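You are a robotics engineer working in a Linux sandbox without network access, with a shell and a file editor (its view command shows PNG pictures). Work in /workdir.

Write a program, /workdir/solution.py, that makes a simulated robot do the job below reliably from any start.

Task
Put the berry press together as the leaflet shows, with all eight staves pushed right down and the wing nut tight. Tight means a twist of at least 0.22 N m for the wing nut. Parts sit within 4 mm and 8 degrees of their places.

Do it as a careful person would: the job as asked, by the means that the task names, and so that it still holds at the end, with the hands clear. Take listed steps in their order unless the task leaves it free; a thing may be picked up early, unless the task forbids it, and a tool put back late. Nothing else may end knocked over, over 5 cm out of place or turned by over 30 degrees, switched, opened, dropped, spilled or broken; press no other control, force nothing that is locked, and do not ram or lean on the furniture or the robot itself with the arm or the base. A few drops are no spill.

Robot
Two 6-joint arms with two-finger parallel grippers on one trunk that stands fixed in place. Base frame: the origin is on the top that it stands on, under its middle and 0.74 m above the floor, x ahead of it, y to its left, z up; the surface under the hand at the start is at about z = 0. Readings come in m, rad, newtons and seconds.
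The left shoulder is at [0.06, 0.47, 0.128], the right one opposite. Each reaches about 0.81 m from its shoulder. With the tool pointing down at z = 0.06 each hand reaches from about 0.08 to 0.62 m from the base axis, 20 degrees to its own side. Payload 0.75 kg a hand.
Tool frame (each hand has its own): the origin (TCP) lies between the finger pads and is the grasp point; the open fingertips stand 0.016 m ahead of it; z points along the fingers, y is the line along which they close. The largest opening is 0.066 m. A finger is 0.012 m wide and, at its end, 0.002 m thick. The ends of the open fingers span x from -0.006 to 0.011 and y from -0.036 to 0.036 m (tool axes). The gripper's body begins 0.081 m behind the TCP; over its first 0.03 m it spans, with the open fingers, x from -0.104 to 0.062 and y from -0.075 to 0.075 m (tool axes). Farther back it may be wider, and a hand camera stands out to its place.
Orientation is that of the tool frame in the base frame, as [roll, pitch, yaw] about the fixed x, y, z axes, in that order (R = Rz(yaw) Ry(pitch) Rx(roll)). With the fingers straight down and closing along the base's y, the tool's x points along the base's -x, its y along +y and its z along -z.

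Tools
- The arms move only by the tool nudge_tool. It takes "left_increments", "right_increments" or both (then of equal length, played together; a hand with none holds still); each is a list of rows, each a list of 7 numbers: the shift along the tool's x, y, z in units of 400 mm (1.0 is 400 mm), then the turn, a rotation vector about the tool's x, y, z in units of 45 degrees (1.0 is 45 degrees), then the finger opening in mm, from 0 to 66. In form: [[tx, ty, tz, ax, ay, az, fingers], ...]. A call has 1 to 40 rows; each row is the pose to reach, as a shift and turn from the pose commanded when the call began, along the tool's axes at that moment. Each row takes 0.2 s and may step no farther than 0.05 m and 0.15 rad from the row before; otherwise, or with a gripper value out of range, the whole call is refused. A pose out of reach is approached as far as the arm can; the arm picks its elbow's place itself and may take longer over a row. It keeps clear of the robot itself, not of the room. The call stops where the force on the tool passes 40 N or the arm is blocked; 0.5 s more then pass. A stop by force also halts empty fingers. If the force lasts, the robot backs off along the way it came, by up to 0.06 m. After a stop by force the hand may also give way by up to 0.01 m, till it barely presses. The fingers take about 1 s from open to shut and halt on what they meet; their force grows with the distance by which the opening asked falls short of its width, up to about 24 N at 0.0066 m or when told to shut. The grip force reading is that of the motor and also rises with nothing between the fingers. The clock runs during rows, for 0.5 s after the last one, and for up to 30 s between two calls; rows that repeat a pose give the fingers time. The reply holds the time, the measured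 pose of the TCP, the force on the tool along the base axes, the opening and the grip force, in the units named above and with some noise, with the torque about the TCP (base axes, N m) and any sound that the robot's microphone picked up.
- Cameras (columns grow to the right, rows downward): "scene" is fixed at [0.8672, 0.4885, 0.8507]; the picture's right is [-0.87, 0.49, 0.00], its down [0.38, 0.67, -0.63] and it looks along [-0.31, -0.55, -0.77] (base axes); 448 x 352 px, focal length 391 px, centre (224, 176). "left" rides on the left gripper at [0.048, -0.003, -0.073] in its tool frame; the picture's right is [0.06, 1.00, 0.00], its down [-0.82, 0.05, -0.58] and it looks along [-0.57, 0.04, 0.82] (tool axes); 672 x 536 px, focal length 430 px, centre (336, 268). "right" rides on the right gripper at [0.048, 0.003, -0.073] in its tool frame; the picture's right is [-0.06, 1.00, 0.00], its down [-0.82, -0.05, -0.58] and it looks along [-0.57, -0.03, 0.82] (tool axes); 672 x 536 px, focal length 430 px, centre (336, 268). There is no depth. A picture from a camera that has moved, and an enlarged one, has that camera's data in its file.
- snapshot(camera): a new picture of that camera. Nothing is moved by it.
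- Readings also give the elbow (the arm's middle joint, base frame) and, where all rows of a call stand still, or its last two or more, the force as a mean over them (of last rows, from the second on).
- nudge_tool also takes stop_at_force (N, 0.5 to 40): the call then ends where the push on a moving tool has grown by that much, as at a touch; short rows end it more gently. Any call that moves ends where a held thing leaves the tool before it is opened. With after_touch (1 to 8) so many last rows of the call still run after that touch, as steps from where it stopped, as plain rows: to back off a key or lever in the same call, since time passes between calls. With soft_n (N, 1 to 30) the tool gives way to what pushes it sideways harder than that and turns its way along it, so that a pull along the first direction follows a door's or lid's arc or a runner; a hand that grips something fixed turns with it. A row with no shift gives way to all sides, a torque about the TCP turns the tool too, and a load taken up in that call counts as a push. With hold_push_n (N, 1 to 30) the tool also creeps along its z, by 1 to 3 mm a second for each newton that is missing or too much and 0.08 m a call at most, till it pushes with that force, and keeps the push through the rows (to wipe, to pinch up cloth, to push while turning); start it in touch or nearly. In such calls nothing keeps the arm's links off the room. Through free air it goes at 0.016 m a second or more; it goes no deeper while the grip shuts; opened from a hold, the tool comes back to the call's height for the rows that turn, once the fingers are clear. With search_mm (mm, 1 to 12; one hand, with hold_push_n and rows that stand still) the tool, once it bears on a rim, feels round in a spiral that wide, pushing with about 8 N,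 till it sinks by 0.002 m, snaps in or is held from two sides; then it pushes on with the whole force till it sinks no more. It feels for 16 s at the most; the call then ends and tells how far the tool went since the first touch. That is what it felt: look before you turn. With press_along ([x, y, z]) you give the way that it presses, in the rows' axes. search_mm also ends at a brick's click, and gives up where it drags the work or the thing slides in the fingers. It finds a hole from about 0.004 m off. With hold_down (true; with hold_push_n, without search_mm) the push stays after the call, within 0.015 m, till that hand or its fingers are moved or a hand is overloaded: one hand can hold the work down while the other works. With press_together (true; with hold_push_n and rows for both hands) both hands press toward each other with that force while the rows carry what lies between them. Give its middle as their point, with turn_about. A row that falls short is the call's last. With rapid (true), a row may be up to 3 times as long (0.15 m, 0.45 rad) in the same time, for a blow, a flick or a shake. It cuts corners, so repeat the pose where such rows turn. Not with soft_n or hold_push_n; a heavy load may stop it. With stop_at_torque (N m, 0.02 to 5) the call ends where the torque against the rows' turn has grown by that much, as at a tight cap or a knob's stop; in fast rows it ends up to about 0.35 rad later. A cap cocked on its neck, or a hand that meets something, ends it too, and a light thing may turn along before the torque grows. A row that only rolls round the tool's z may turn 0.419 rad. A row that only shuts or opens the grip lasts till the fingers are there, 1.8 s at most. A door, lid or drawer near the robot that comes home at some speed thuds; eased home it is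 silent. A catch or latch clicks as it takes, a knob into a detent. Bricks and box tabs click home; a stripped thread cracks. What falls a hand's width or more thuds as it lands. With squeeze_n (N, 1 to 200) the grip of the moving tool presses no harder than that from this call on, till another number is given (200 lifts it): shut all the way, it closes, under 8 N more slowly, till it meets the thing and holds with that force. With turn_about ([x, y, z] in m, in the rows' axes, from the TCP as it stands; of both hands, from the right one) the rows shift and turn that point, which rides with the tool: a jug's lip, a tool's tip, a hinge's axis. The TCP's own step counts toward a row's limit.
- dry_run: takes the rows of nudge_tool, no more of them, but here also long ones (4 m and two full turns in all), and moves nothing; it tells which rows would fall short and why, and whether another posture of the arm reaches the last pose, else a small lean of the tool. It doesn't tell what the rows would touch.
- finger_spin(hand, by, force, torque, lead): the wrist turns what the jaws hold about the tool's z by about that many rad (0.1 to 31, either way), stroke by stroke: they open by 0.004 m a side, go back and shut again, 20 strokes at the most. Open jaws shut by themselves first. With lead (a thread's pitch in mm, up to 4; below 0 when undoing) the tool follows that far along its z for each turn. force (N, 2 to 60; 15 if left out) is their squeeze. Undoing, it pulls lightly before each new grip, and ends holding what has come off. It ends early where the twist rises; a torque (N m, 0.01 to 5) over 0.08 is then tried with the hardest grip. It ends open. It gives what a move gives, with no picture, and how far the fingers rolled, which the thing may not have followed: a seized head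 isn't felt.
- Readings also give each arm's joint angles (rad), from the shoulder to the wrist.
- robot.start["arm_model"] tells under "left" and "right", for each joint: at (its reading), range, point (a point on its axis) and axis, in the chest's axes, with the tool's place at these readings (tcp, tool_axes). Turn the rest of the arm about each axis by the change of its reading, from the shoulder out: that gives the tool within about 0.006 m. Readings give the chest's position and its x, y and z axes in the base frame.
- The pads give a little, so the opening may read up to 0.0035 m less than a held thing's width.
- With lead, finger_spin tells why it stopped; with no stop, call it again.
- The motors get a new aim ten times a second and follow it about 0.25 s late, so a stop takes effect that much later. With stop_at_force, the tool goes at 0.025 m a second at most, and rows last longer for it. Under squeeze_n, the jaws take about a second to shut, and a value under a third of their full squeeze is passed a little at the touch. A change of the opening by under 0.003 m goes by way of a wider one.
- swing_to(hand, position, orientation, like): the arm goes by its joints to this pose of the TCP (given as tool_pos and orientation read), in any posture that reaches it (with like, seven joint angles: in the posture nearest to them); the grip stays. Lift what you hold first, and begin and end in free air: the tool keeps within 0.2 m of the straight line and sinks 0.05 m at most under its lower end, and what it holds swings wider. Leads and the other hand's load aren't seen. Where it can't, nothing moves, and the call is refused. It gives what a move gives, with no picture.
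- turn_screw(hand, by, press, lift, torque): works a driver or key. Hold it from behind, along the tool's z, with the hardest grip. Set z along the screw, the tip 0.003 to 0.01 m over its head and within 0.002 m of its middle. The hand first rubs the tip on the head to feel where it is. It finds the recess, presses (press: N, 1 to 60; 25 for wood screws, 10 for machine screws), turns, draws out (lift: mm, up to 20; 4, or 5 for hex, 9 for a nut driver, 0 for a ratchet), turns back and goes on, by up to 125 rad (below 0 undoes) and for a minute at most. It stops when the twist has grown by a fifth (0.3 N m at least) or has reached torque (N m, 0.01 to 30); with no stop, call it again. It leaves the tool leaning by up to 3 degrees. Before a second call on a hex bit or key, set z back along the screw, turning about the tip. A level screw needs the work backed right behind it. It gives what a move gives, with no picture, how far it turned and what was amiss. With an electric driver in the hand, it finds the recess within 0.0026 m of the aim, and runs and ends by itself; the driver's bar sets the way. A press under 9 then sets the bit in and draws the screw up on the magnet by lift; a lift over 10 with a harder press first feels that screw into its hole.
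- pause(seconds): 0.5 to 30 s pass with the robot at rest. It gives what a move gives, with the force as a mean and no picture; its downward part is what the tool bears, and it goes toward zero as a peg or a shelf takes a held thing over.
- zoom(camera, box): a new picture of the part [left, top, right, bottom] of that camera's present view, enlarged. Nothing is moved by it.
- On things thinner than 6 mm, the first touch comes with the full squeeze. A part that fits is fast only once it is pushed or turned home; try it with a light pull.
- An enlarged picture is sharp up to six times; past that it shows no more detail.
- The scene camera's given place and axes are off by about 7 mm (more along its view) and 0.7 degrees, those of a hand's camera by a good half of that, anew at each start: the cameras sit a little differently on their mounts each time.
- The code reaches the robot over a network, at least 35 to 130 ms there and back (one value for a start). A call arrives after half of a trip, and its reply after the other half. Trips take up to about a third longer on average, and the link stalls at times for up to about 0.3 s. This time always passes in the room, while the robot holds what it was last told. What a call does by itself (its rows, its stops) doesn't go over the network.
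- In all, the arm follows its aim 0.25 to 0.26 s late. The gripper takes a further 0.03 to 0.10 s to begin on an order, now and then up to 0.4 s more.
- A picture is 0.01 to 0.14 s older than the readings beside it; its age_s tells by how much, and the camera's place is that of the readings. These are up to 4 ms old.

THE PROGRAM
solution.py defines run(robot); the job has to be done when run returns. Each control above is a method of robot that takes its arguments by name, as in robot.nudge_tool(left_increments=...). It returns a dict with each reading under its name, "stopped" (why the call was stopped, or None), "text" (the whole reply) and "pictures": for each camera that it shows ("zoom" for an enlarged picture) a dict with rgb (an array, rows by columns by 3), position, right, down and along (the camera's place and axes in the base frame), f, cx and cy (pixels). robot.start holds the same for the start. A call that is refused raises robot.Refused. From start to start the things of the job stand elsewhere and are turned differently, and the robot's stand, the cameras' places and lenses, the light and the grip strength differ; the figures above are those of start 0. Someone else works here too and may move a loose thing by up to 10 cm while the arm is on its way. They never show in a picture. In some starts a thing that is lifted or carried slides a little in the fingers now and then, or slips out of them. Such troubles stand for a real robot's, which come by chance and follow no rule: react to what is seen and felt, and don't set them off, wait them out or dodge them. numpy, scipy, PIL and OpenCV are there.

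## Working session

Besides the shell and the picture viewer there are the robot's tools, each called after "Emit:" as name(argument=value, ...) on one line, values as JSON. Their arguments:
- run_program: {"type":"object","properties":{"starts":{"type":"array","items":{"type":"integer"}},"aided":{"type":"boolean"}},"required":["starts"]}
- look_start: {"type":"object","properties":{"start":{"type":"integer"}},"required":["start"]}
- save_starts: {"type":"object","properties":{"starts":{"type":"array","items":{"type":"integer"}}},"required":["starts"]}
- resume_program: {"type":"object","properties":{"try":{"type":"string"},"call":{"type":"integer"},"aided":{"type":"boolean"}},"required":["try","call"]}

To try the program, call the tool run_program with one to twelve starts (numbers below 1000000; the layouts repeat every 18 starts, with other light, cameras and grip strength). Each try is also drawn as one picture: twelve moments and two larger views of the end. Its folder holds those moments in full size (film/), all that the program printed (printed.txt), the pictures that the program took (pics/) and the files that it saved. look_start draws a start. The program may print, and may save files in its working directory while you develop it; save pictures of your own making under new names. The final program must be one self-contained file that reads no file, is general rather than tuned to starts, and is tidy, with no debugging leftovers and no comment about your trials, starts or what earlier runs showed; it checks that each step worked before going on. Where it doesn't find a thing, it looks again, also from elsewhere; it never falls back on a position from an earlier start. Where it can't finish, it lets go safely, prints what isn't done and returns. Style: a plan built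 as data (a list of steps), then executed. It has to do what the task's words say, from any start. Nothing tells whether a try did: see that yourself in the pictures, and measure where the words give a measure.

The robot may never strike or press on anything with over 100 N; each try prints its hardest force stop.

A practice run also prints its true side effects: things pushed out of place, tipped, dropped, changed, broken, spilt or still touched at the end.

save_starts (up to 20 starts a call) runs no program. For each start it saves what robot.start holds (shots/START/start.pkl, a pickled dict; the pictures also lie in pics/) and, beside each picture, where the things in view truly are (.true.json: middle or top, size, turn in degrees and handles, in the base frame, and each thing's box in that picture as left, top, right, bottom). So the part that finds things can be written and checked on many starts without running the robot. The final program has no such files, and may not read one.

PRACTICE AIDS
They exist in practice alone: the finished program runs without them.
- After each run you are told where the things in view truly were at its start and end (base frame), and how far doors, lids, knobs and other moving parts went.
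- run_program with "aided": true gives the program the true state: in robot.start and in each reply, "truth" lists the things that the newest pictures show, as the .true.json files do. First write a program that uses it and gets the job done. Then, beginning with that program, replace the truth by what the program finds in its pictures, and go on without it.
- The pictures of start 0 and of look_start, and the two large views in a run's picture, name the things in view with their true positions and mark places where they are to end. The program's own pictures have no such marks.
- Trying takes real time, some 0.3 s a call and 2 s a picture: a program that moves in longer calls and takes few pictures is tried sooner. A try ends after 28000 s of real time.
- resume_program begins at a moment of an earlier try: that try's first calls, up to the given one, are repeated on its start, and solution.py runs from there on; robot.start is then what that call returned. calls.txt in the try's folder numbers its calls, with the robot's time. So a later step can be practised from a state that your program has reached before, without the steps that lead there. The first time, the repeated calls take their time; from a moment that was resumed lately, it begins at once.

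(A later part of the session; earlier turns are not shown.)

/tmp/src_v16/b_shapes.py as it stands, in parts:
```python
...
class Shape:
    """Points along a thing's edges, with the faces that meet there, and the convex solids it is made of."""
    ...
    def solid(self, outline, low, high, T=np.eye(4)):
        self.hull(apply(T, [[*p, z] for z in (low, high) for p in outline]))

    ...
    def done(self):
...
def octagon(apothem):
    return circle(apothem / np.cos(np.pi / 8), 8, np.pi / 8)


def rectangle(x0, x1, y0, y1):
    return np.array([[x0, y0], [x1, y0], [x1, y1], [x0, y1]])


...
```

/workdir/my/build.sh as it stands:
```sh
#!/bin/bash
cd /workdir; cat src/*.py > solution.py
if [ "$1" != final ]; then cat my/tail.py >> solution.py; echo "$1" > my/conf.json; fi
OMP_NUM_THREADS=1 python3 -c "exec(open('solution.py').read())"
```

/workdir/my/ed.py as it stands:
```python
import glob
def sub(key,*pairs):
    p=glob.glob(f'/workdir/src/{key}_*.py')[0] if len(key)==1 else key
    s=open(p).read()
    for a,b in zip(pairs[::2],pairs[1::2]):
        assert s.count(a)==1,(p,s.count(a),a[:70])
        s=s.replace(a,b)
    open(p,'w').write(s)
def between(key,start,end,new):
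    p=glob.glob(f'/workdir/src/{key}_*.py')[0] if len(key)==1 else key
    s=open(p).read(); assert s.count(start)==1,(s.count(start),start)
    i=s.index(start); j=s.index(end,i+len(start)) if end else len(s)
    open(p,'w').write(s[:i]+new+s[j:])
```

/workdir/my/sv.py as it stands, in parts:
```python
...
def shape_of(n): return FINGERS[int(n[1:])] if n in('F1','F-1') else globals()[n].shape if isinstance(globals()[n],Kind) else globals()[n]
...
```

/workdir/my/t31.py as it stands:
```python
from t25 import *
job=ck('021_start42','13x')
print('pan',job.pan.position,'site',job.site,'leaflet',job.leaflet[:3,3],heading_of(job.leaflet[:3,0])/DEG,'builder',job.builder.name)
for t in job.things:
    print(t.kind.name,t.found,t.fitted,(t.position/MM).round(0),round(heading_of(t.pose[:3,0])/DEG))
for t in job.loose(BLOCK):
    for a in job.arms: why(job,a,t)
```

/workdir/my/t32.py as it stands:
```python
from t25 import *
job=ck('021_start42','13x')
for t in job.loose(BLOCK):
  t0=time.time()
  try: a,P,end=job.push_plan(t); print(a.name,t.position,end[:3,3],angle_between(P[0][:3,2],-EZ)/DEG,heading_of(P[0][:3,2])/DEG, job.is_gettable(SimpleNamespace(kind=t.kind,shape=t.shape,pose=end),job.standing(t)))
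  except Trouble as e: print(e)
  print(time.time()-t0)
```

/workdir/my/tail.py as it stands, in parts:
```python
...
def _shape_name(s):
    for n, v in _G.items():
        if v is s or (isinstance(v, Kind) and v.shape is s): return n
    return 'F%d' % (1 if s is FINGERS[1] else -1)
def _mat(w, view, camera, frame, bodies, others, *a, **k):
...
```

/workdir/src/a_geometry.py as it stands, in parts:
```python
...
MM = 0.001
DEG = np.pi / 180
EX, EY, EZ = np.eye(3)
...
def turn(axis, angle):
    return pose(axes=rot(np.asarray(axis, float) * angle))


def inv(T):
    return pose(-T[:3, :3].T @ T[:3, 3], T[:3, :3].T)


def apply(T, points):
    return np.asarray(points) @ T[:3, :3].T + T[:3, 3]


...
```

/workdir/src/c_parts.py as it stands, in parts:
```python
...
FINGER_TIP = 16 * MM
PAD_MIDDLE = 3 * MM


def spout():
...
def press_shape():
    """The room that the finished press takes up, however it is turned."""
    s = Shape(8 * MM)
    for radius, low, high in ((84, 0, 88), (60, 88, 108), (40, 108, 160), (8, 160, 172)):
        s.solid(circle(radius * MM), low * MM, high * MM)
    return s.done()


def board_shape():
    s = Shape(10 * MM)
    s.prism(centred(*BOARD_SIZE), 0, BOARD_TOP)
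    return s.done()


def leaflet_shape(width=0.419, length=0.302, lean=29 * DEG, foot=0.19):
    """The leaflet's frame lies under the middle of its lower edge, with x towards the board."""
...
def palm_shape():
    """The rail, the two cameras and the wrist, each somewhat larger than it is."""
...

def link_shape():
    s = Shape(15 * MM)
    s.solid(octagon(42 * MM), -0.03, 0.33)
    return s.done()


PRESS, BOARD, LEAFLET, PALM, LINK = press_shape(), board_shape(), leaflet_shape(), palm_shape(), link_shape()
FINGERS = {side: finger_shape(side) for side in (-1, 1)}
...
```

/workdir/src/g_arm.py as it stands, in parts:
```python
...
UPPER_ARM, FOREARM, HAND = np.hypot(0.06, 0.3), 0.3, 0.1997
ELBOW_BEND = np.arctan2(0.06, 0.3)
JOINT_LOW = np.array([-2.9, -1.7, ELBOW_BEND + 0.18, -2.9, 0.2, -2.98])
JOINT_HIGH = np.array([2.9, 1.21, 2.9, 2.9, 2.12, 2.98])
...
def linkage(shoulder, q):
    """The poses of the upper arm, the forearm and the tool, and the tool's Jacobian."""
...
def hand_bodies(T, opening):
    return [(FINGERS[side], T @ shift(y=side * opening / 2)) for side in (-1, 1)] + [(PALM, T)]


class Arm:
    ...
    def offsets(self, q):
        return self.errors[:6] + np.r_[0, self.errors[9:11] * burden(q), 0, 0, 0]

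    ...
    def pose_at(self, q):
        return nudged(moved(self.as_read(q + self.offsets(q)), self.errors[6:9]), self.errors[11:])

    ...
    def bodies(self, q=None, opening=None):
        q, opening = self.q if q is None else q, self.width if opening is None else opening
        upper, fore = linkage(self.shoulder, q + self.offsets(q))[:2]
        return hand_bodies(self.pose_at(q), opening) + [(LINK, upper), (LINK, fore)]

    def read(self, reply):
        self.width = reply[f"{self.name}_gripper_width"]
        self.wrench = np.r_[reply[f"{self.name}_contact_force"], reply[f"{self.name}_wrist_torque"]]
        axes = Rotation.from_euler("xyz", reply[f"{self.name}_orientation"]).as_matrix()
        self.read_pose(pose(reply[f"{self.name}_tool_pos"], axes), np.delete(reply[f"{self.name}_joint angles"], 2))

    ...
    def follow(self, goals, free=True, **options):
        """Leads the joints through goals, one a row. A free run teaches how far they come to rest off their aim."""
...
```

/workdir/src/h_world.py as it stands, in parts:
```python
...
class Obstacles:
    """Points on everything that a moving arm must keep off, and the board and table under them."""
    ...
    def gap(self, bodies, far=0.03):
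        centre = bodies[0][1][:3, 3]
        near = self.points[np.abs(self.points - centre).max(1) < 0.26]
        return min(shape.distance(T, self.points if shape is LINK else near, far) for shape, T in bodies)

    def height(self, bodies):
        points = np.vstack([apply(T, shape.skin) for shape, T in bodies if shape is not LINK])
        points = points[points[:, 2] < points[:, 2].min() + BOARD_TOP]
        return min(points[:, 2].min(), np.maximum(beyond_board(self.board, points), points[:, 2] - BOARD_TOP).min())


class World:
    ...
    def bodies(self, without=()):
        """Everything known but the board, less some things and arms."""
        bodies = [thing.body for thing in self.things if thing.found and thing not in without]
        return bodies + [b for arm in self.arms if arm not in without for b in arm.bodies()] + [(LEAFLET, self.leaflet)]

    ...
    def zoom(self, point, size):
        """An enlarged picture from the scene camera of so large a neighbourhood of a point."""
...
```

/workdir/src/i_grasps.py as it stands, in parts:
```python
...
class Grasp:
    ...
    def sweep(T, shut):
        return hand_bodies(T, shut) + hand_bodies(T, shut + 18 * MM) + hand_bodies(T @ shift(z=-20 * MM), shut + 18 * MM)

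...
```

```bash
cd /workdir; sed -n 140,279p src/g_*.py; grep -n "def leaflet_shape" -A14 src/c_*.py; sed -n 44,130p src/h_*.py
```

```text
        q = q + np.linalg.solve(weighted @ jacobian + 1e-3 * np.eye(6), weighted @ step_between(tool, T))
        kept = np.exp(-norm(q - self.q) / 0.6 - 0.12 * min(1, norm(q - self.q) / 0.01))
        self.q = q
        self.errors[11:] *= kept
        span, rates = slice(self.span.stop - 6, self.span.stop), self.belief.blank()
        rates[:, span] = kept * np.eye(6)
        self.belief.redefine(span, rates, (1 - kept ** 2) * WOBBLE)

    def snapshot(self):
        view = View.of(self.robot.snapshot(camera=self.name)["pictures"][self.name])
        self.read_pose(view.camera @ inv(self.mount), self.q)
        view.camera = self.camera.pose
        return view

    # ---- how it moves

    def aim(self, goal):
        """The command that leaves the joints at goal when they arrive the way they last went."""
        sag = np.r_[0, [0.024, 0.006] * burden(goal), 0, 0.002, 0]
        return goal - sag + SLIDING_LAG * (2 * self.way - 1) + self.trim[self.way, range(6)]

    def send(self, commands, **options):
        """Plays joint commands as rows, in as few calls as it takes; returns the last reply."""
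        commands = list(commands)
        while True:
            start, rows = self.as_read(self.command), []
            while commands and len(rows) < 40 and (not rows or norm(rows[-1][3:6]) < 3.4):
                step = step_between(self.as_read(self.command), self.as_read(commands[0]))
                most = 0.4 if np.array_equal(self.command[:5], commands[0][:5]) else 0.14
                share = min(1, 0.047 / (norm(step[:3]) + 1e-9), most / (norm(step[3:]) + 1e-9))
                self.command = commands.pop(0) if share == 1 else self.command + (commands[0] - self.command) * min(share, 0.7)
                local = inv(start) @ self.as_read(self.command)
                rows.append([*(local[:3, 3] / 0.4).tolist(), *(rotvec(local) / (45 * DEG)).tolist(), round(self.opening / MM, 2)])
            reply = self.call("nudge_tool", **{f"{self.name}_increments": rows}, **options)
            if reply["stopped"]:
                self.lose_step()
            if self.held and (self.width < self.hold.width - 6 * MM or "left the tool" in (reply["stopped"] or "")):
                self.lose_hold()
            if reply["stopped"] and not options:
                raise Trouble(f"the {self.name} arm was stopped: {reply['stopped']}")
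            if reply["stopped"] or not commands:
                return reply

    def call(self, control, **arguments):
        try:
            reply = getattr(self.robot, control)(**arguments)
        except self.robot.Refused as refusal:
            raise Trouble(f"{control} was refused: {refusal}") from refusal
        self.read(reply)
        return reply

    def lose_step(self):
        """After a call that chose its own end, the command is known only roughly."""
        self.goal, self.in_step = self.q.copy(), False
        self.command = self.aim(self.goal)

    def lose_hold(self):
        thing, self.held = self.held, None
        thing.attach(None)
        thing.found = thing.fitted
        raise Slip(f"the {thing.kind.name} slipped out of the fingers")

    def regain_step(self):
        T = self.as_read(self.command)
        self.call("swing_to", hand=self.name, position=T[:3, 3].tolist(), like=np.insert(self.command, 2, 0).tolist(),
                  orientation=Rotation.from_matrix(T[:3, :3]).as_euler("xyz").tolist())
        self.in_step = True

    def follow(self, goals, free=True, **options):
        """Leads the joints through goals, one a row. A free run teaches how far they come to rest off their aim."""
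        commands, run = [], np.zeros(6)
        for goal, ahead in zip(goals, [*goals[2:], goals[-1], goals[-1]]):
            way = np.where(np.abs(ahead - self.goal) > 1.5e-3, ahead > self.goal, self.way)
            way = np.where(np.abs(goal - self.goal) > 1e-3, goal > self.goal, way)
            run = run * (way == self.way) + np.abs(goal - self.goal)
            self.way, self.goal = way, goal
            commands.append(self.aim(goal))
        reply = self.send(commands, **options)
        if free and self.in_step:
            error = np.clip(self.goal - self.q, -0.03, 0.03) * (run > 0.008)
            self.trim += 0.3 * error
            self.trim[self.way, range(6)] += 0.45 * error
        return reply

    def sweep(self, start, end, pace=0.04):
        """Goals along a straight way of the joints, easing in and out."""
        poses = [self.as_read(q) for q in np.linspace(start, end, 5)]
        steps = np.abs([step_between(a, b) for a, b in itertools.pairwise(poses)])
        length = 4 * max(max(norm(s[:3]) / pace, norm(s[3:]) / 0.135) for s in steps)
        strides = np.r_[0.4, 0.75, np.ones(max(0, int(np.ceil(length - 2.3)))), 0.75, 0.4] if length > 0.5 else np.ones(1)
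        return [start + (end - start) * share for share in np.cumsum(strides) / strides.sum()]

    def line(self, start, end, pace=8 * MM):
        """Goals along a straight way of the tool."""
        step = step_between(start, end)
        count = int(max(2, np.ceil(norm(step[:3]) / pace), np.ceil(norm(step[3:]) / 0.1)))
        return [self.must_reach(nudged(start, step * k / count)) for k in range(1, count + 1)]

    def onward(self, offset, pace=8 * MM):
        """Goals that carry on from the last one by an offset of the tool."""
        start = self.pose_at(self.goal)
        return self.line(start, moved(start, offset), pace)

    def run_up(self, T, direction, length=12 * MM):
        """Goals that come to T along a direction, with every joint sliding, as it must to end where it is told."""
        goal = self.must_reach(T)
        before = self.joints_for(moved(T, -length * direction))
        if before is None:
            before = 2 * goal - self.must_reach(moved(T, length * direction))
        lead = goal - before
        lead = np.where(lead < -1e-3, -1, 1) * np.maximum(np.abs(lead), 0.013)
        return [goal - lead * share for share in (1, 1, 0.7, 0.45, 0.2, 0, 0)]

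    def miss(self, T, point, direction):
        """How far a point (in the tool's frame) lies sideways of where it would with the tool at T."""
        return norm(cross(apply(T, point) - apply(self.pose, point), direction))

    def settle(self, T, direction, point, tolerance, tries=2):
        """Comes to T again and again until a point on the tool lies within a tolerance of its line."""
        for _ in range(tries):
            error = step_between(self.pose, T)
            if self.miss(T, point, direction) < tolerance and norm(error[:3]) < 3 * MM and norm(error[3:]) < 1.2 * DEG:
                return
            goals = self.run_up(T, direction)
            self.follow(self.sweep(self.goal, goals[0], 0.015) + goals[1:])

    def roll_to(self, angle):
        """Turns the last joint alone."""
        angles = np.linspace(self.goal[5], angle, 2 + int(abs(angle - self.goal[5]) / 0.36))[1:]
        self.follow([np.r_[self.goal[:5], a] for a in (*angles, angle, angle)], free=False)

    def relax(self):
        """Stops pushing: the command comes back to where the joints are."""
        self.goal = self.q.copy()
        calm = self.aim(self.goal) - SLIDING_LAG * (2 * self.way - 1)
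        self.send(np.linspace(self.command, calm, 4)[1:])

    def set_opening(self, opening):
        self.opening = float(np.clip(opening, 0, WIDE_OPEN))
        self.send([self.command])
128:def leaflet_shape(width=0.419, length=0.302, lean=29 * DEG, foot=0.19):
129-    """The leaflet's frame lies under the middle of its lower edge, with x towards the board."""
130-    s = Shape(10 * MM)
131-    face = turn(EY, np.pi / 2 - lean)
132-    s.prism(rectangle(-length, 0, -width / 2, width / 2), -2 * MM, 0, face, rims=(False, True), uprights=False)
133-    for y in np.linspace(-width / 2, width / 2, 20)[:-1]:
134-        s.solid(rectangle(-length, 0, y, y + width / 19), -2 * MM, -1 * MM, face)
135-    s.solid(rectangle(-foot, 0, -width / 2, width / 2), 0, 2 * MM)
136-    return s.done()
137-
138-
139-def finger_shape(side):
140-    """A finger at zero opening, in the tool's frame; side is the sign of its y."""
141-    def corner(back, front, outer):
142-        x = PAD_MIDDLE + (5.8 * MM + 0.205 * back if front else -5.8 * MM - 0.345 * back)
        return bodies + [b for arm in self.arms if arm not in without for b in arm.bodies()] + [(LEAFLET, self.leaflet)]

    def obstacles(self, *without):
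        return Obstacles(self.bodies(without), self.board.pose)

    def level(self, points, inset=0.0):
        return BOARD_TOP * (beyond_board(self.board.pose, points) < -inset)

    # ---- pictures

    def zoom(self, point, size):
        """An enlarged picture from the scene camera of so large a neighbourhood of a point."""
        view = self.overview
        view.camera = self.scene.pose
        whole = np.array([view.width, view.height])
        box = np.round(whole * np.clip(size * view.f / norm(point - view.eye) / view.height, 1 / 6, 1))
        low = np.clip(np.round(view.project(point) - box / 2), 0, whole - box)
        return self.enlarged(low, low + box)

    def enlarged(self, low, high):
        reply = self.robot.zoom(camera="scene", box=[int(x) for x in (*low, *high)])
        view = View.of(reply["pictures"]["zoom"])
        view.camera = self.scene.pose
        return view

    def mosaic(self, places, times=4):
        """One large picture of the places, made of enlarged ones."""
        small = self.overview
        small.camera = self.scene.pose
        size = np.array([small.width, small.height])
        rgb = cv2.resize(small.rgb, None, fx=times, fy=times, interpolation=cv2.INTER_CUBIC)
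        mask = np.ones(rgb.shape[:2], bool)
        pixels = small.project([p + [*corner, z] for p in places for corner in centred(CELL, CELL) / 1.5 for z in (0, 0.05)])
        for tile in np.unique(pixels[small.shows(pixels)] * times // size, axis=0).astype(int):
            (u, v), (width, height) = tile * size, size
            picture = self.enlarged(tile * size // times, (tile + 1) * size // times).rgb
            rgb[v:v + height, u:u + width] = cv2.resize(picture, (int(width), int(height)))
            mask[v + 3:v + height - 3, u + 3:u + width - 3] = False
        return View(rgb, small.f * times, (small.centre + 0.5) * times - 0.5, self.scene.pose, mask)

    # ---- learning from pictures

    def doubt(self, camera, frame):
        """How the frame's pose, as the camera sees it, depends on the belief's errors."""
        return frame.rates() - carry(camera.position, frame.position) @ camera.rates()

    def match(self, view, camera, frame, bodies, others, slack=0.0, guess=np.zeros(6)):
        """Fits bodies that move with a frame to a view, within the doubt about that frame and some slack."""
        view.camera = camera.pose
        rates, ray = self.doubt(camera, frame), frame.position - view.eye
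        across = 0.12 * MM + 0.25 * norm(ray) / view.f
        noise = spread_of(np.array([across, across, 0.005 * norm(ray)]), across / bodies[0][0].radius, aligning(EZ, ray))
        before = rates @ self.belief.spread @ rates.T + noise + slack
        found = fit(view, bodies, frame.position, before, others, guess)
        return replace(found, score=found.score * (found.count >= 30), before=before)

    def learn(self, camera, frame, found):
        self.belief.absorb(self.doubt(camera, frame), found.before, found.step, 0.997 * found.spread + 0.003 * found.before)

    def observe(self, view, camera, frame, bodies, others, slack=0.0, least=0.42):
        """Learns from a match if it is good enough."""
        found = self.match(view, camera, frame, bodies, others, slack)
        if found.score >= least:
            self.learn(camera, frame, found)
        return found.score >= least

    def see(self, view, camera, thing, least=0.42, slips=(), group=None, learn=True):
        """Learns where a thing is, by itself or by a group of things that move with it.

        Slips are the spreads, small to large, by which it may have moved; a move has to match clearly better.
        """
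        group = group or [thing] + [other for other in self.things if other.parent is thing and thing.kind is CAGE]
        scene = view, camera, thing, [t.body for t in group], self.bodies(group)
        best, moved_by = self.match(*scene), np.zeros((6, 6))
        for number, slip in enumerate(slips):
            if number == 0 or best.score < least + 0.08:
                other = self.match(*scene, slip)
                if other.score > best.score + 0.04:
                    best, moved_by = other, slip
        if best.score >= least and (learn or moved_by.any()):
            thing.loosen(moved_by)
            self.learn(camera, thing, best)
        return best.score >= least

    def in_sight(self, view, without=()):
        """The things that stand in a view, the nearest first."""
        things = [t for t in self.things if t.found and t not in without and t.parent not in self.arms
```

```bash
cd /workdir; cat > my/x2.py <<'E'
if k == 1:
    arm = job.arms[1]
    leaf = Obstacles([(LEAFLET, job.leaflet)], job.board.pose)
    corner = apply(job.leaflet, [-0.302 * np.sin(29 * DEG), -0.21, 0.302 * np.cos(29 * DEG)])
    print('leaflet', job.leaflet[:3, 3], corner)
    def shot():
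        return cv2.cvtColor(job.zoom(apply(job.leaflet, [-0.07, 0.05, 0.13]), 0.12).rgb, cv2.COLOR_RGB2GRAY).astype(np.float32)
    for lean in (0.25, 0.55, 0.85, 1.1):
        q = np.array([0.0, lean, 1.45 - lean, 0, 0.6, 0])
        arm.follow(arm.sweep(arm.goal, np.r_[0, arm.goal[1:]]) + arm.sweep(np.r_[0, arm.goal[1:]], q))
        ref = shot()
        for q0 in np.arange(0.2, 1.0, 0.025):
            q = np.r_[q0, q[1:]]
            gap = [leaf.gap([arm.bodies(q)[2], b], 0.1) for b in arm.bodies(q)[3:]]
            if min(gap) > 0.012: continue
            arm.follow(arm.sweep(arm.goal, q, 0.02) + [q], free=False)
            (dx, dy), _ = cv2.phaseCorrelate(ref, shot())
            up = arm.bodies()[3][1]; loc = apply(inv(up), leaf.points); loc = loc[(loc[:, 2] > -0.03) & (loc[:, 2] < 0.33)]
            near = loc[np.argmin(np.hypot(loc[:, 0], loc[:, 1]))]
            print('lean %.2f q0 %.3f lag %.3f gap %.0f shift %.2f %.2f' % (lean, q0, q0 - arm.q[0], gap[0] * 1e3, dx, dy), (near * 1e3).round(0), arm.wrench[:3])
            if q0 - arm.q[0] > 0.022 or np.hypot(dx, dy) > 2: break
        arm.follow(arm.sweep(arm.goal, np.r_[0, q[1:]]))
    raise SystemExit
E
my/build.sh '{"until":2,"exec":"/workdir/my/x2.py"}'
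```

```text
(no output)
```

Emit:
run_program(starts=[42])

```text
start 42: the program ran to its end; ended at 76 s after 21 calls; force stops 0; side effects: none; picture: runs/022_start42/film.png
truly, at the start (base frame, m): press pan middle [0.52, -0.047, 0.1], turned -92.0 degrees; stave cage middle [0.476, -0.253, 0.044], turned -18.0 degrees; oak stave middle [0.525, 0.105, 0.02], turned 161.0 degrees; oak stave middle [0.525, 0.167, 0.02], turned 161.0 degrees; oak stave middle [0.525, 0.229, 0.02], turned 161.0 degrees; oak stave middle [0.525, 0.291, 0.02], turned 161.0 degrees; oak stave middle [0.405, 0.105, 0.02], turned 161.0 degrees; oak stave middle [0.405, 0.167, 0.02], turned 161.0 degrees; oak stave middle [0.405, 0.229, 0.02], turned 161.0 degrees; oak stave middle [0.405, 0.291, 0.02], turned 161.0 degrees; drain tube middle [0.611, -0.397, 0.039], turned -86.0 degrees; pressing plate middle [0.465, -0.494, 0.024], turned -29.0 degrees; pressing block middle [0.625, -0.28, 0.022], turned 31.0 degrees; pressing block middle [0.664, -0.035, 0.022], turned -116.0 degrees; thrust collar middle [0.356, -0.018, 0.019], turned -75.0 degrees; wing nut middle [0.62, 0.195, 0.028], turned 90.0 degrees
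truly, at the end (base frame, m): press pan middle [0.52, -0.047, 0.1], turned -92.0 degrees; stave cage middle [0.476, -0.253, 0.044], turned -18.0 degrees; oak stave middle [0.525, 0.105, 0.02], turned 161.0 degrees; oak stave middle [0.525, 0.167, 0.02], turned 161.0 degrees; oak stave middle [0.525, 0.229, 0.02], turned 161.0 degrees; oak stave middle [0.525, 0.291, 0.02], turned 161.0 degrees; oak stave middle [0.405, 0.105, 0.02], turned 161.0 degrees; oak stave middle [0.405, 0.167, 0.02], turned 161.0 degrees; oak stave middle [0.405, 0.229, 0.02], turned 161.0 degrees; oak stave middle [0.405, 0.291, 0.02], turned 161.0 degrees; drain tube middle [0.611, -0.397, 0.039], turned -86.0 degrees; pressing plate middle [0.465, -0.494, 0.024], turned -29.0 degrees; pressing block middle [0.625, -0.28, 0.022], turned 31.0 degrees; pressing block middle [0.664, -0.035, 0.022], turned -116.0 degrees; thrust collar middle [0.356, -0.018, 0.019], turned -75.0 degrees; wing nut middle [0.62, 0.195, 0.028], turned 90.0 degrees
leaflet [ 0.28 -0.17  0.  ] [ 0.13 -0.38  0.26]
Traceback (most recent call last):
  File "solution.py", line 2852, in run
    if 'exec' in conf: exec(open(conf['exec']).read(), _G, dict(job=job, plan=plan, k=k))
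                       ~~~~^^^^^^^^^^^^^^^^^^^^^^^^^^^^^^^^^^^^^^^^^^^^^^^^^^^^^^^^^^^^^^
  File "<string>", line 11, in <module>
  File "<string>", line 7, in shot
NameError: name 'job' is not defined. Did you mean: '_job'?

calls 21 sim 76 s real 166 s cpu 89 s
```

```bash
cd /workdir; python3 - <<'E'
s=open('my/x2.py').read()
s=s.replace("def shot():","def shot(job=job):")
open('my/x2.py','w').write(s)
E
echo '{"until":2,"exec":"/workdir/my/x2.py","resume":"/workdir/runs/022_start42/ck0.pkl"}' > my/conf.json; ls runs/022_start42; cat runs/022_start42/calls.txt | tail -5
```

```text
calls.txt
ck0.pkl
film
film.png
log.txt
pics
printed.txt
sees.pkl
solution.py
view1.jpg
view18.jpg
view2.jpg
view30.jpg
wrench.txt
17 59.0 s nudge_tool
18 63.0 s nudge_tool
19 63.1 s snapshot
20 71.7 s nudge_tool
21 75.5 s nudge_tool
```

Emit:
run_program(starts=[42])

```text
start 42: the program ran to its end; ended at 228 s after 174 calls; force stops 0; side effects: none; picture: runs/023_start42/film.png
truly, at the start (base frame, m): press pan middle [0.52, -0.047, 0.1], turned -92.0 degrees; stave cage middle [0.476, -0.253, 0.044], turned -18.0 degrees; oak stave middle [0.525, 0.105, 0.02], turned 161.0 degrees; oak stave middle [0.525, 0.167, 0.02], turned 161.0 degrees; oak stave middle [0.525, 0.229, 0.02], turned 161.0 degrees; oak stave middle [0.525, 0.291, 0.02], turned 161.0 degrees; oak stave middle [0.405, 0.105, 0.02], turned 161.0 degrees; oak stave middle [0.405, 0.167, 0.02], turned 161.0 degrees; oak stave middle [0.405, 0.229, 0.02], turned 161.0 degrees; oak stave middle [0.405, 0.291, 0.02], turned 161.0 degrees; drain tube middle [0.611, -0.397, 0.039], turned -86.0 degrees; pressing plate middle [0.465, -0.494, 0.024], turned -29.0 degrees; pressing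 block middle [0.625, -0.28, 0.022], turned 31.0 degrees; pressing block middle [0.664, -0.035, 0.022], turned -116.0 degrees; thrust collar middle [0.356, -0.018, 0.019], turned -75.0 degrees; wing nut middle [0.62, 0.195, 0.028], turned 90.0 degrees
truly, at the end (base frame, m): press pan middle [0.52, -0.047, 0.1], turned -92.0 degrees; stave cage middle [0.476, -0.253, 0.044], turned -18.0 degrees; oak stave middle [0.525, 0.105, 0.02], turned 161.0 degrees; oak stave middle [0.525, 0.167, 0.02], turned 161.0 degrees; oak stave middle [0.525, 0.229, 0.02], turned 161.0 degrees; oak stave middle [0.525, 0.291, 0.02], turned 161.0 degrees; oak stave middle [0.405, 0.105, 0.02], turned 161.0 degrees; oak stave middle [0.405, 0.167, 0.02], turned 161.0 degrees; oak stave middle [0.405, 0.229, 0.02], turned 161.0 degrees; oak stave middle [0.405, 0.291, 0.02], turned 161.0 degrees; drain tube middle [0.611, -0.397, 0.039], turned -86.0 degrees; pressing plate middle [0.465, -0.494, 0.024], turned -29.0 degrees; pressing block middle [0.664, -0.035, 0.022], turned -116.0 degrees; thrust collar middle [0.356, -0.018, 0.019], turned -75.0 degrees; wing nut middle [0.62, 0.195, 0.028], turned 90.0 degrees
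ift 0.05 0.01 [  6.  -1. 190.] [-5.3 -6.8 -3.8]
lean 0.85 q0 0.250 lag -0.004 gap 10 shift -0.05 -0.02 [  4.  53. 147.] [14.4  2.6  1.6]
lean 0.85 q0 0.275 lag -0.001 gap 7 shift -0.05 0.00 [  4.  50. 148.] [11.7  3.7  2.2]
lean 0.85 q0 0.300 lag 0.000 gap 4 shift -0.08 -0.05 [  6.  47. 149.] [13.8  3.6  1.1]
lean 0.85 q0 0.325 lag -0.005 gap 0 shift -0.14 -0.05 [  6.  43. 150.] [-6.5 -3.5 -2.6]
lean 0.85 q0 0.350 lag -0.004 gap -2 shift -0.07 -0.02 [  7.  40. 151.] [14.   4.9  3.5]
lean 0.85 q0 0.375 lag -0.001 gap -5 shift -0.06 0.00 [  8.  37. 152.] [ 4.6  2.3 -1.2]
lean 0.85 q0 0.400 lag -0.000 gap -8 shift -0.01 -0.00 [  8.  34. 153.] [-12.7  -5.9  -4.3]
lean 0.85 q0 0.425 lag 0.002 gap -12 shift -0.05 -0.03 [  9.  30. 153.] [13.3  5.2  2.5]
lean 0.85 q0 0.450 lag -0.001 gap -15 shift -0.09 -0.03 [  9.  27. 154.] [7.6 3.6 1.2]
lean 0.85 q0 0.475 lag -0.002 gap -18 shift -0.06 0.01 [ 10.  23. 155.] [15.3  8.1  3.6]
lean 0.85 q0 0.500 lag 0.001 gap -20 shift -0.17 -0.14 [  1.  22. 156.] [ 3.7  2.7 -1. ]
lean 0.85 q0 0.525 lag 0.001 gap -23 shift 0.15 -1.48 [  1.  19. 156.] [5.8 4.6 1. ]
lean 0.85 q0 0.550 lag -0.000 gap -27 shift 2.80 -2.98 [  1.  15. 157.] [-4.8 -2.7 -2.5]
lean 1.10 q0 0.225 lag 0.000 gap 9 shift 0.02 0.00 [  9.  52. 151.] [14.5  3.5  0.4]
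lean 1.10 q0 0.250 lag -0.000 gap 5 shift 0.04 -0.00 [  9.  49. 152.] [3.2 0.7 1.2]
lean 1.10 q0 0.275 lag -0.000 gap 2 shift 0.05 0.01 [ 10.  45. 153.] [-1.6 -0.3  0.8]
lean 1.10 q0 0.300 lag 0.000 gap -1 shift 0.06 0.00 [ 10.  41. 154.] [ 0.  -0.2  0.8]
lean 1.10 q0 0.325 lag -0.001 gap -5 shift 0.04 -0.03 [  8.  37. 155.] [-15.5  -6.3   0.3]
lean 1.10 q0 0.350 lag -0.001 gap -8 shift 0.03 -0.01 [  8.  33. 156.] [-13.9  -3.9  -0.8]
lean 1.10 q0 0.375 lag -0.001 gap -12 shift 0.04 0.00 [  9.  30. 157.] [6.9 2.6 0.9]
lean 1.10 q0 0.400 lag 0.000 gap -16 shift -0.01 0.02 [  9.  26. 158.] [8.7 4.3 1.7]
lean 1.10 q0 0.425 lag -0.003 gap -19 shift 0.02 0.03 [  6.  22. 157.] [ 3.8  2.1 -1.1]
lean 1.10 q0 0.450 lag -0.004 gap -23 shift 0.00 0.02 [  7.  19. 157.] [-2.1 -1.  -3.5]
lean 1.10 q0 0.475 lag 0.000 gap -26 shift 1.62 -1.20 [  0.  17. 157.] [-3.5 -3.3 -3. ]
Traceback (most recent call last):
  File "solution.py", line 2852, in run
    if 'exec' in conf: exec(open(conf['exec']).read(), _G, dict(job=job, plan=plan, k=k))
                       ~~~~^^^^^^^^^^^^^^^^^^^^^^^^^^^^^^^^^^^^^^^^^^^^^^^^^^^^^^^^^^^^^^
  File "<string>", line 23, in <module>
SystemExit

calls 174 sim 228 s real 387 s cpu 79 s
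```

```bash
cd /workdir; grep "^lean 0.[25]" runs/023_start42/printed.txt | cut -c1-90 | awk 'NR%2==0'
```

```text
lean 0.25 q0 0.550 lag -0.001 gap 10 shift 0.08 0.02 [ 38.  33. 168.] [-10.   -7.1  -5. ]
lean 0.25 q0 0.600 lag 0.001 gap 7 shift 0.08 0.02 [ 40.  28. 169.] [2.2 2.4 3. ]
lean 0.25 q0 0.650 lag -0.000 gap 4 shift 0.08 0.02 [ 41.  22. 169.] [-3.5 -3.2 -1. ]
lean 0.25 q0 0.700 lag 0.003 gap 1 shift 0.08 0.02 [ 42.  17. 170.] [-4.8 -4.1 -1.7]
lean 0.25 q0 0.750 lag -0.000 gap 2 shift 0.09 0.02 [ 42.  11. 170.] [-4.4 -3.  -3.1]
lean 0.25 q0 0.800 lag -0.000 gap 2 shift 0.10 0.02 [ 43.   6. 170.] [-2.8 -4.4 -0.1]
lean 0.25 q0 0.850 lag 0.000 gap 3 shift 0.13 0.02 [ 43.   0. 170.] [-4.4 -5.1 -1.8]
lean 0.25 q0 0.900 lag 0.001 gap 2 shift 0.12 0.01 [ 43.  -5. 170.] [-5.7 -6.1 -3.5]
lean 0.25 q0 0.950 lag 0.002 gap 2 shift 0.09 0.02 [ 42. -11. 170.] [-3.7 -4.7 -4.1]
lean 0.55 q0 0.300 lag -0.001 gap 10 shift 0.09 0.06 [ 13.  53. 154.] [-7.  -1.1 -1.1]
lean 0.55 q0 0.350 lag -0.002 gap 5 shift 0.05 0.05 [  5.  49. 159.] [-12.3  -4.2  -4.7]
lean 0.55 q0 0.400 lag -0.001 gap -1 shift 0.06 0.03 [  6.  43. 161.] [-7.7 -3.2 -2.7]
lean 0.55 q0 0.450 lag 0.001 gap -5 shift 0.04 0.02 [  8.  38. 162.] [-0.9 -0.6  0.3]
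lean 0.55 q0 0.500 lag 0.000 gap -10 shift 0.04 0.02 [  9.  32. 163.] [4.6 1.8 3.8]
lean 0.55 q0 0.550 lag 0.000 gap -16 shift 0.04 0.02 [ 11.  26. 164.] [-0.7  0.   1.8]
lean 0.55 q0 0.600 lag 0.001 gap -19 shift 0.04 0.02 [ 11.  20. 165.] [-12.6  -8.4  -5.4]
lean 0.55 q0 0.650 lag 0.001 gap -25 shift 0.04 0.01 [  3.  17. 170.] [3.1 1.6 2.2]
lean 0.55 q0 0.700 lag 0.000 gap -31 shift 0.04 0.02 [  3.  11. 170.] [-0.3 -0.8  2.5]
lean 0.55 q0 0.750 lag -0.000 gap -35 shift 0.03 0.01 [  4.   5. 170.] [-8.6 -9.5 -4.1]
lean 0.55 q0 0.800 lag -0.001 gap -38 shift 0.02 0.01 [  4.  -1. 170.] [-10.9 -11.   -5.1]
lean 0.55 q0 0.850 lag 0.003 gap -40 shift 0.01 0.01 [ -3.   1. 178.] [4.5 3.5 4.5]
lean 0.55 q0 0.900 lag 0.003 gap -39 shift 0.00 0.01 [ -0.   3. 185.] [-11.2 -12.7  -5.7]
lean 0.55 q0 0.950 lag -0.001 gap -38 shift 0.03 0.01 [ -0.  -4. 184.] [-2.6 -3.7 -0.5]
```

View /workdir/runs/023_start42/film.png

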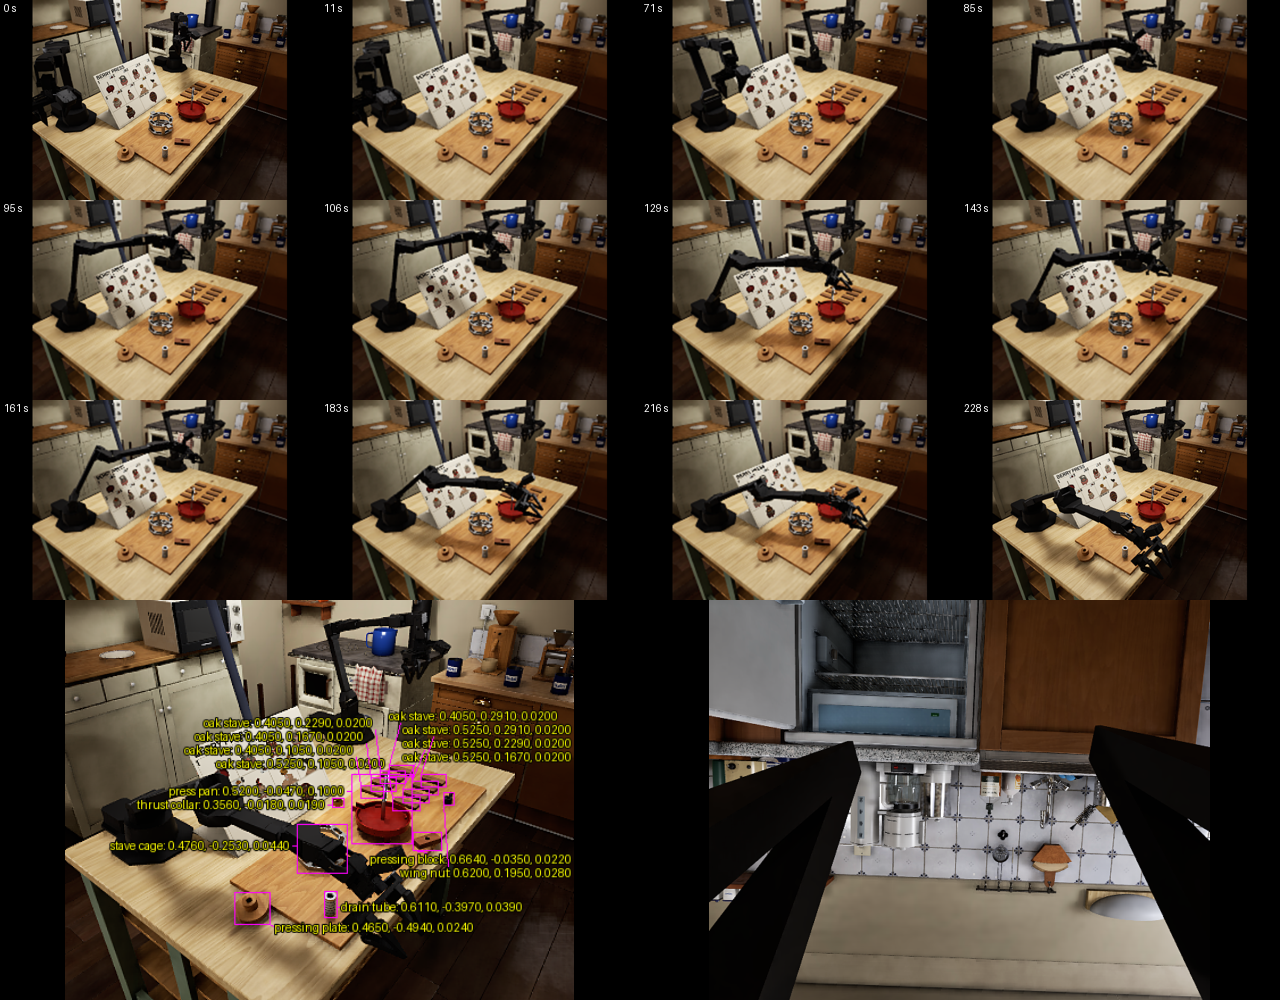

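```bash
cd /workdir; grep -n "LINK\b" src/*.py my/tail.py my/mock.py | cut -c1-190; sed -n 1,84p src/b_*.py | grep -n "def \|class " ; cd my; python3 - <<'E'
from ed import *
sub('c','''def link_shape():
    s = Shape(15 * MM)
    s.solid(octagon(42 * MM), -0.03, 0.33)
    return s.done()


PRESS, BOARD, LEAFLET, PALM, LINK = press_shape(), board_shape(), leaflet_shape(), palm_shape(), link_shape()''',
'''def upper_arm_shape():
    """A slim bar between the shoulder's bracket and the elbow's, which stands out forward; z runs from joint to joint."""
    s, bar = Shape(15 * MM), turn(EY, -ELBOW_BEND)
    s.solid(octagon(58 * MM), -0.03, 0.07, bar)
    s.solid(octagon(27 * MM), 0.07, 0.3, bar)
    s.solid(rectangle(-85, 40, -50, 50) * MM, 0.255, 0.335)
    return s.done()


def forearm_shape():
    s = Shape(15 * MM)
    s.solid(octagon(42 * MM), -0.03, 0.33)
    return s.done()


PRESS, BOARD, LEAFLET, PALM = press_shape(), board_shape(), leaflet_shape(), palm_shape()
LINKS = upper_arm_shape(), forearm_shape()''','''PAD_MIDDLE = 3 * MM
''','''PAD_MIDDLE = 3 * MM
ELBOW_BEND = np.arctan2(0.06, 0.3)
''')
sub('g','''ELBOW_BEND = np.arctan2(0.06, 0.3)
''','','''        upper, fore = linkage(self.shoulder, q + self.offsets(q))[:2]
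        return hand_bodies(self.pose_at(q), opening) + [(LINK, upper), (LINK, fore)]''','''        return hand_bodies(self.pose_at(q), opening) + list(zip(LINKS, linkage(self.shoulder, q + self.offsets(q))))''')
sub('h','self.points if shape is LINK else near','self.points if shape in LINKS else near','if shape is not LINK]','if shape not in LINKS]')
sub('tail.py','''    return 'F%d' % (1 if s is FINGERS[1] else -1)''','''    if s in LINKS: return 'LINKS[%d]' % LINKS.index(s)
    return 'F%d' % (1 if s is FINGERS[1] else -1)''')
E
grep -n "LINK\b" ../src/*.py; grep -n "F1\|'F\|globals" sv.py; OMP_NUM_THREADS=1 python3 t32.py; OMP_NUM_THREADS=1 python3 t31.py | tail -16
```

```text
src/c_parts.py:168:PRESS, BOARD, LEAFLET, PALM, LINK = press_shape(), board_shape(), leaflet_shape(), palm_shape(), link_shape()
src/g_arm.py:129:        return hand_bodies(self.pose_at(q), opening) + [(LINK, upper), (LINK, fore)]
src/h_world.py:19:        return min(shape.distance(T, self.points if shape is LINK else near, far) for shape, T in bodies)
src/h_world.py:22:        points = np.vstack([apply(T, shape.skin) for shape, T in bodies if shape is not LINK])
8:class Shape:
11:    def __init__(self, spacing=1.3 * MM):
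15:    def edge(self, a, b, face1, face2, kind=SHARP, T=np.eye(4)):
21:    def loop(self, outline, z, up, hole=False, kind=SHARP, T=np.eye(4)):
27:    def hull(self, corners):
31:    def solid(self, outline, low, high, T=np.eye(4)):
34:    def prism(self, outline, low, high, T=np.eye(4), smooth=False, rims=(True, True), uprights=True):
44:    def cylinder(self, radius, low, high, rims=(True, True)):
48:    def bore(self, radius, low, high):
53:    def done(self):
68:    def facing(self, eye):
75:    def hides(self, points, eye, grow=-0.3 * MM):
84:    def distance(self, T, points, far=0.05):
2:def shape_of(n): return FINGERS[int(n[1:])] if n in('F1','F-1') else globals()[n].shape if isinstance(globals()[n],Kind) else globals()[n]
right [ 0.5436 -0.2496  0.022 ] [ 0.5453 -0.262   0.022 ] 21.999999999999996 27.752359091993252 True
53.87307381629944
left [ 0.6648 -0.0303  0.0219] [ 0.6581 -0.0515  0.0219] 51.99999999999999 -36.512190953705826 True
22.209818124771118
left 0 grasps
right 570 grasps
  2.0 own tilt 15 head 28 [27.  0.  0.] [ 0.41  0.63  1.32  0.08  0.95 -0.02]
  2.0 own tilt 0 head 119 [27.  0.  0.] [ 0.42  0.84  0.91  0.06  1.41 -0.5 ]
  1.9 own tilt 8 head 28 [27.  0.  0.] [ 0.41  0.72  1.13  0.07  1.17 -0.02]
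  1.8 own tilt 8 head 56 [16.  0.  0.] [ 0.38  0.69  1.18  0.14  1.17 -0.56]
  1.8 own tilt 15 head 28 [16.  0.  0.] [ 0.4   0.59  1.38  0.08  0.92 -0.03]
  1.8 own tilt 0 head 119 [-16.  -0.  -0.] [ 0.39  0.67  1.23  0.06  1.26 -0.52]
left 0 grasps
right 62 grasps
  0.4 upper/leaflet 0 tilt 60 head 65 [-27.  -0.  -0.] [ 0.43  1.03  0.87  1.2   0.65 -1.39]
  -0.8 upper/leaflet 0 tilt 56 head 65 [-27.  -0.  -0.] [ 0.43  1.05  0.8   1.03  0.69 -1.23]
  -2.0 upper/leaflet 0 tilt 60 head 65 [-16.  -0.  -0.] [ 0.44  1.08  0.78  1.14  0.67 -1.31]
  -2.5 upper/leaflet 0 tilt 52 head 65 [-27.  -0.  -0.] [ 0.44  1.07  0.71  0.86  0.75 -1.06]
  -4.4 upper/leaflet 0 tilt 60 head 51 [-27.  -0.  -0.] [ 0.49  0.94  1.06  1.27  0.35 -1.34]
  -4.5 upper/leaflet 0 tilt 56 head 65 [-16.  -0.  -0.] [ 0.45  1.1   0.7   0.97  0.71 -1.15]
```

```bash
cd /workdir/my; python3 - <<'E'
from ed import *
sub('sv.py',"def shape_of(n): return FINGERS","def shape_of(n): return LINKS[1] if n=='LINK' else eval(n) if '[' in n else FINGERS")
E
ls /tmp/det*.pkl | wc -l; ls ../shots; sed -n '/^class Kind/,/^KIT/p' ../src/c_parts.py | cut -c1-200; grep -n "def ground" -A16 ../src/h_world.py
```

```text
18
0
1
10
11
12
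13
14
15
16
17
18
19
2
25
3
36
4
43
5
6
7
8
9
class Kind:
    name: str
    shape: Shape
    fold: int                 # it looks the same this many times in a turn about its z; 0 if it is round
    flips: bool               # it looks the same upside down
    rests: list               # the ways it can lie on a flat top, the wanted one first
    tint: tuple               # its colour against the board's (lightness, redness, yellowness), and the leeway in each
    leans: tuple = ()         # tilts at which it may lie on the board's edge
    twins: int = 1            # it looks much the same this many times within one fold
    ears: Shape = None        # what sticks out and tells those twins apart

    def height(self, axes):
        """How high its origin is when it stands on a flat top, turned like this."""
        return -(self.shape.corners @ axes[2, :3]).min()

    def likes(self, round_fold=24):
        """The turns that leave it looking the same."""
        fold = self.fold or round_fold
        return [turn(EZ, 2 * np.pi * k / fold) @ flip for flip in (UPRIGHT, FLIPPED)[:1 + self.flips]
                for k in range(fold)]


PAN = Kind("pan", pan_shape(), 1, False, [UPRIGHT], ((-0.7, 0.95, -0.3), (0.6, 0.35, 0.25)), (), 72, spout().done())
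CAGE = Kind("cage", cage_shape(), 2, False, [UPRIGHT, Y_UP], ((-0.2, -0.2, -0.35), (0.8, 0.2, 0.25)), (9 * DEG,),
            4, handles().done())
STAVE = Kind("stave", stave_shape(), 2, True, [X_UP, Y_UP], ((-0.25, 0.02, -0.14), (0.7, 0.13, 0.16)), (20 * DEG,))
TUBE = Kind("drain tube", ring_shape(13 * MM, 50 * MM, 8.2 * MM), 0, True, [UPRIGHT, X_UP],
            ((-0.1, -0.19, -0.4), (0.7, 0.13, 0.14)), (18 * DEG,))
PLATE = Kind("pressing plate", plate_shape(), 0, False, [UPRIGHT], ((-0.1, 0.04, 0.02), (0.6, 0.14, 0.18)), (14 * DEG,))
BLOCK = Kind("pressing block", block_shape(), 2, True, [UPRIGHT, Y_UP], ((-0.4, 0.22, -0.07), (0.7, 0.15, 0.17)),
             (15 * DEG, 29 * DEG))
COLLAR = Kind("thrust collar", ring_shape(17 * MM, 10 * MM, 7.8 * MM), 0, True, [UPRIGHT],
              ((-0.3, 0.0, 0.48), (0.8, 0.2, 0.25)), (30 * DEG, 50 * DEG))
NUT = Kind("wing nut", nut_shape(), 2, False, [UPRIGHT], ((-1.4, -0.21, -0.42), (0.7, 0.2, 0.2)))
160:    def ground(self, thing):
161-        """Learns from the fact that a loose thing rests on the board or the table."""
162-        T = thing.pose
163-        up = max((sign * T[:3, :3] @ rest[2, :3] for rest in thing.kind.rests for sign in (1, -1)), key=lambda v: v[2])
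164-        if thing.kind.fold == 0 and abs(T[2, 2]) < 0.7:
165-            up = unit(EZ - T[2, 2] * T[:3, 2])
166-        edge = abs(beyond_board(self.board.pose, thing.position))
167-        tilt = rotvec(aligning(up, EZ))
168-        if norm(tilt) < (12 if edge > thing.shape.radius else 4) * DEG and edge > 12 * MM:
169-            drop = self.level(thing.position) + thing.kind.height(rot(tilt) @ T[:3, :3]) - T[2, 3]
170-            self.belief.measure(thing.rates()[2:5], np.r_[drop, tilt[:2]], [0.3 * MM, 0.3 * DEG, 0.3 * DEG])
171-        else:
172-            skin = apply(T, thing.shape.skin)
173-            self.belief.measure(thing.rates()[2:3], np.r_[(self.level(skin, 5 * MM) - skin[:, 2]).max()], [2.5 * MM])
174-
175-    # ---- finding things
176-
```

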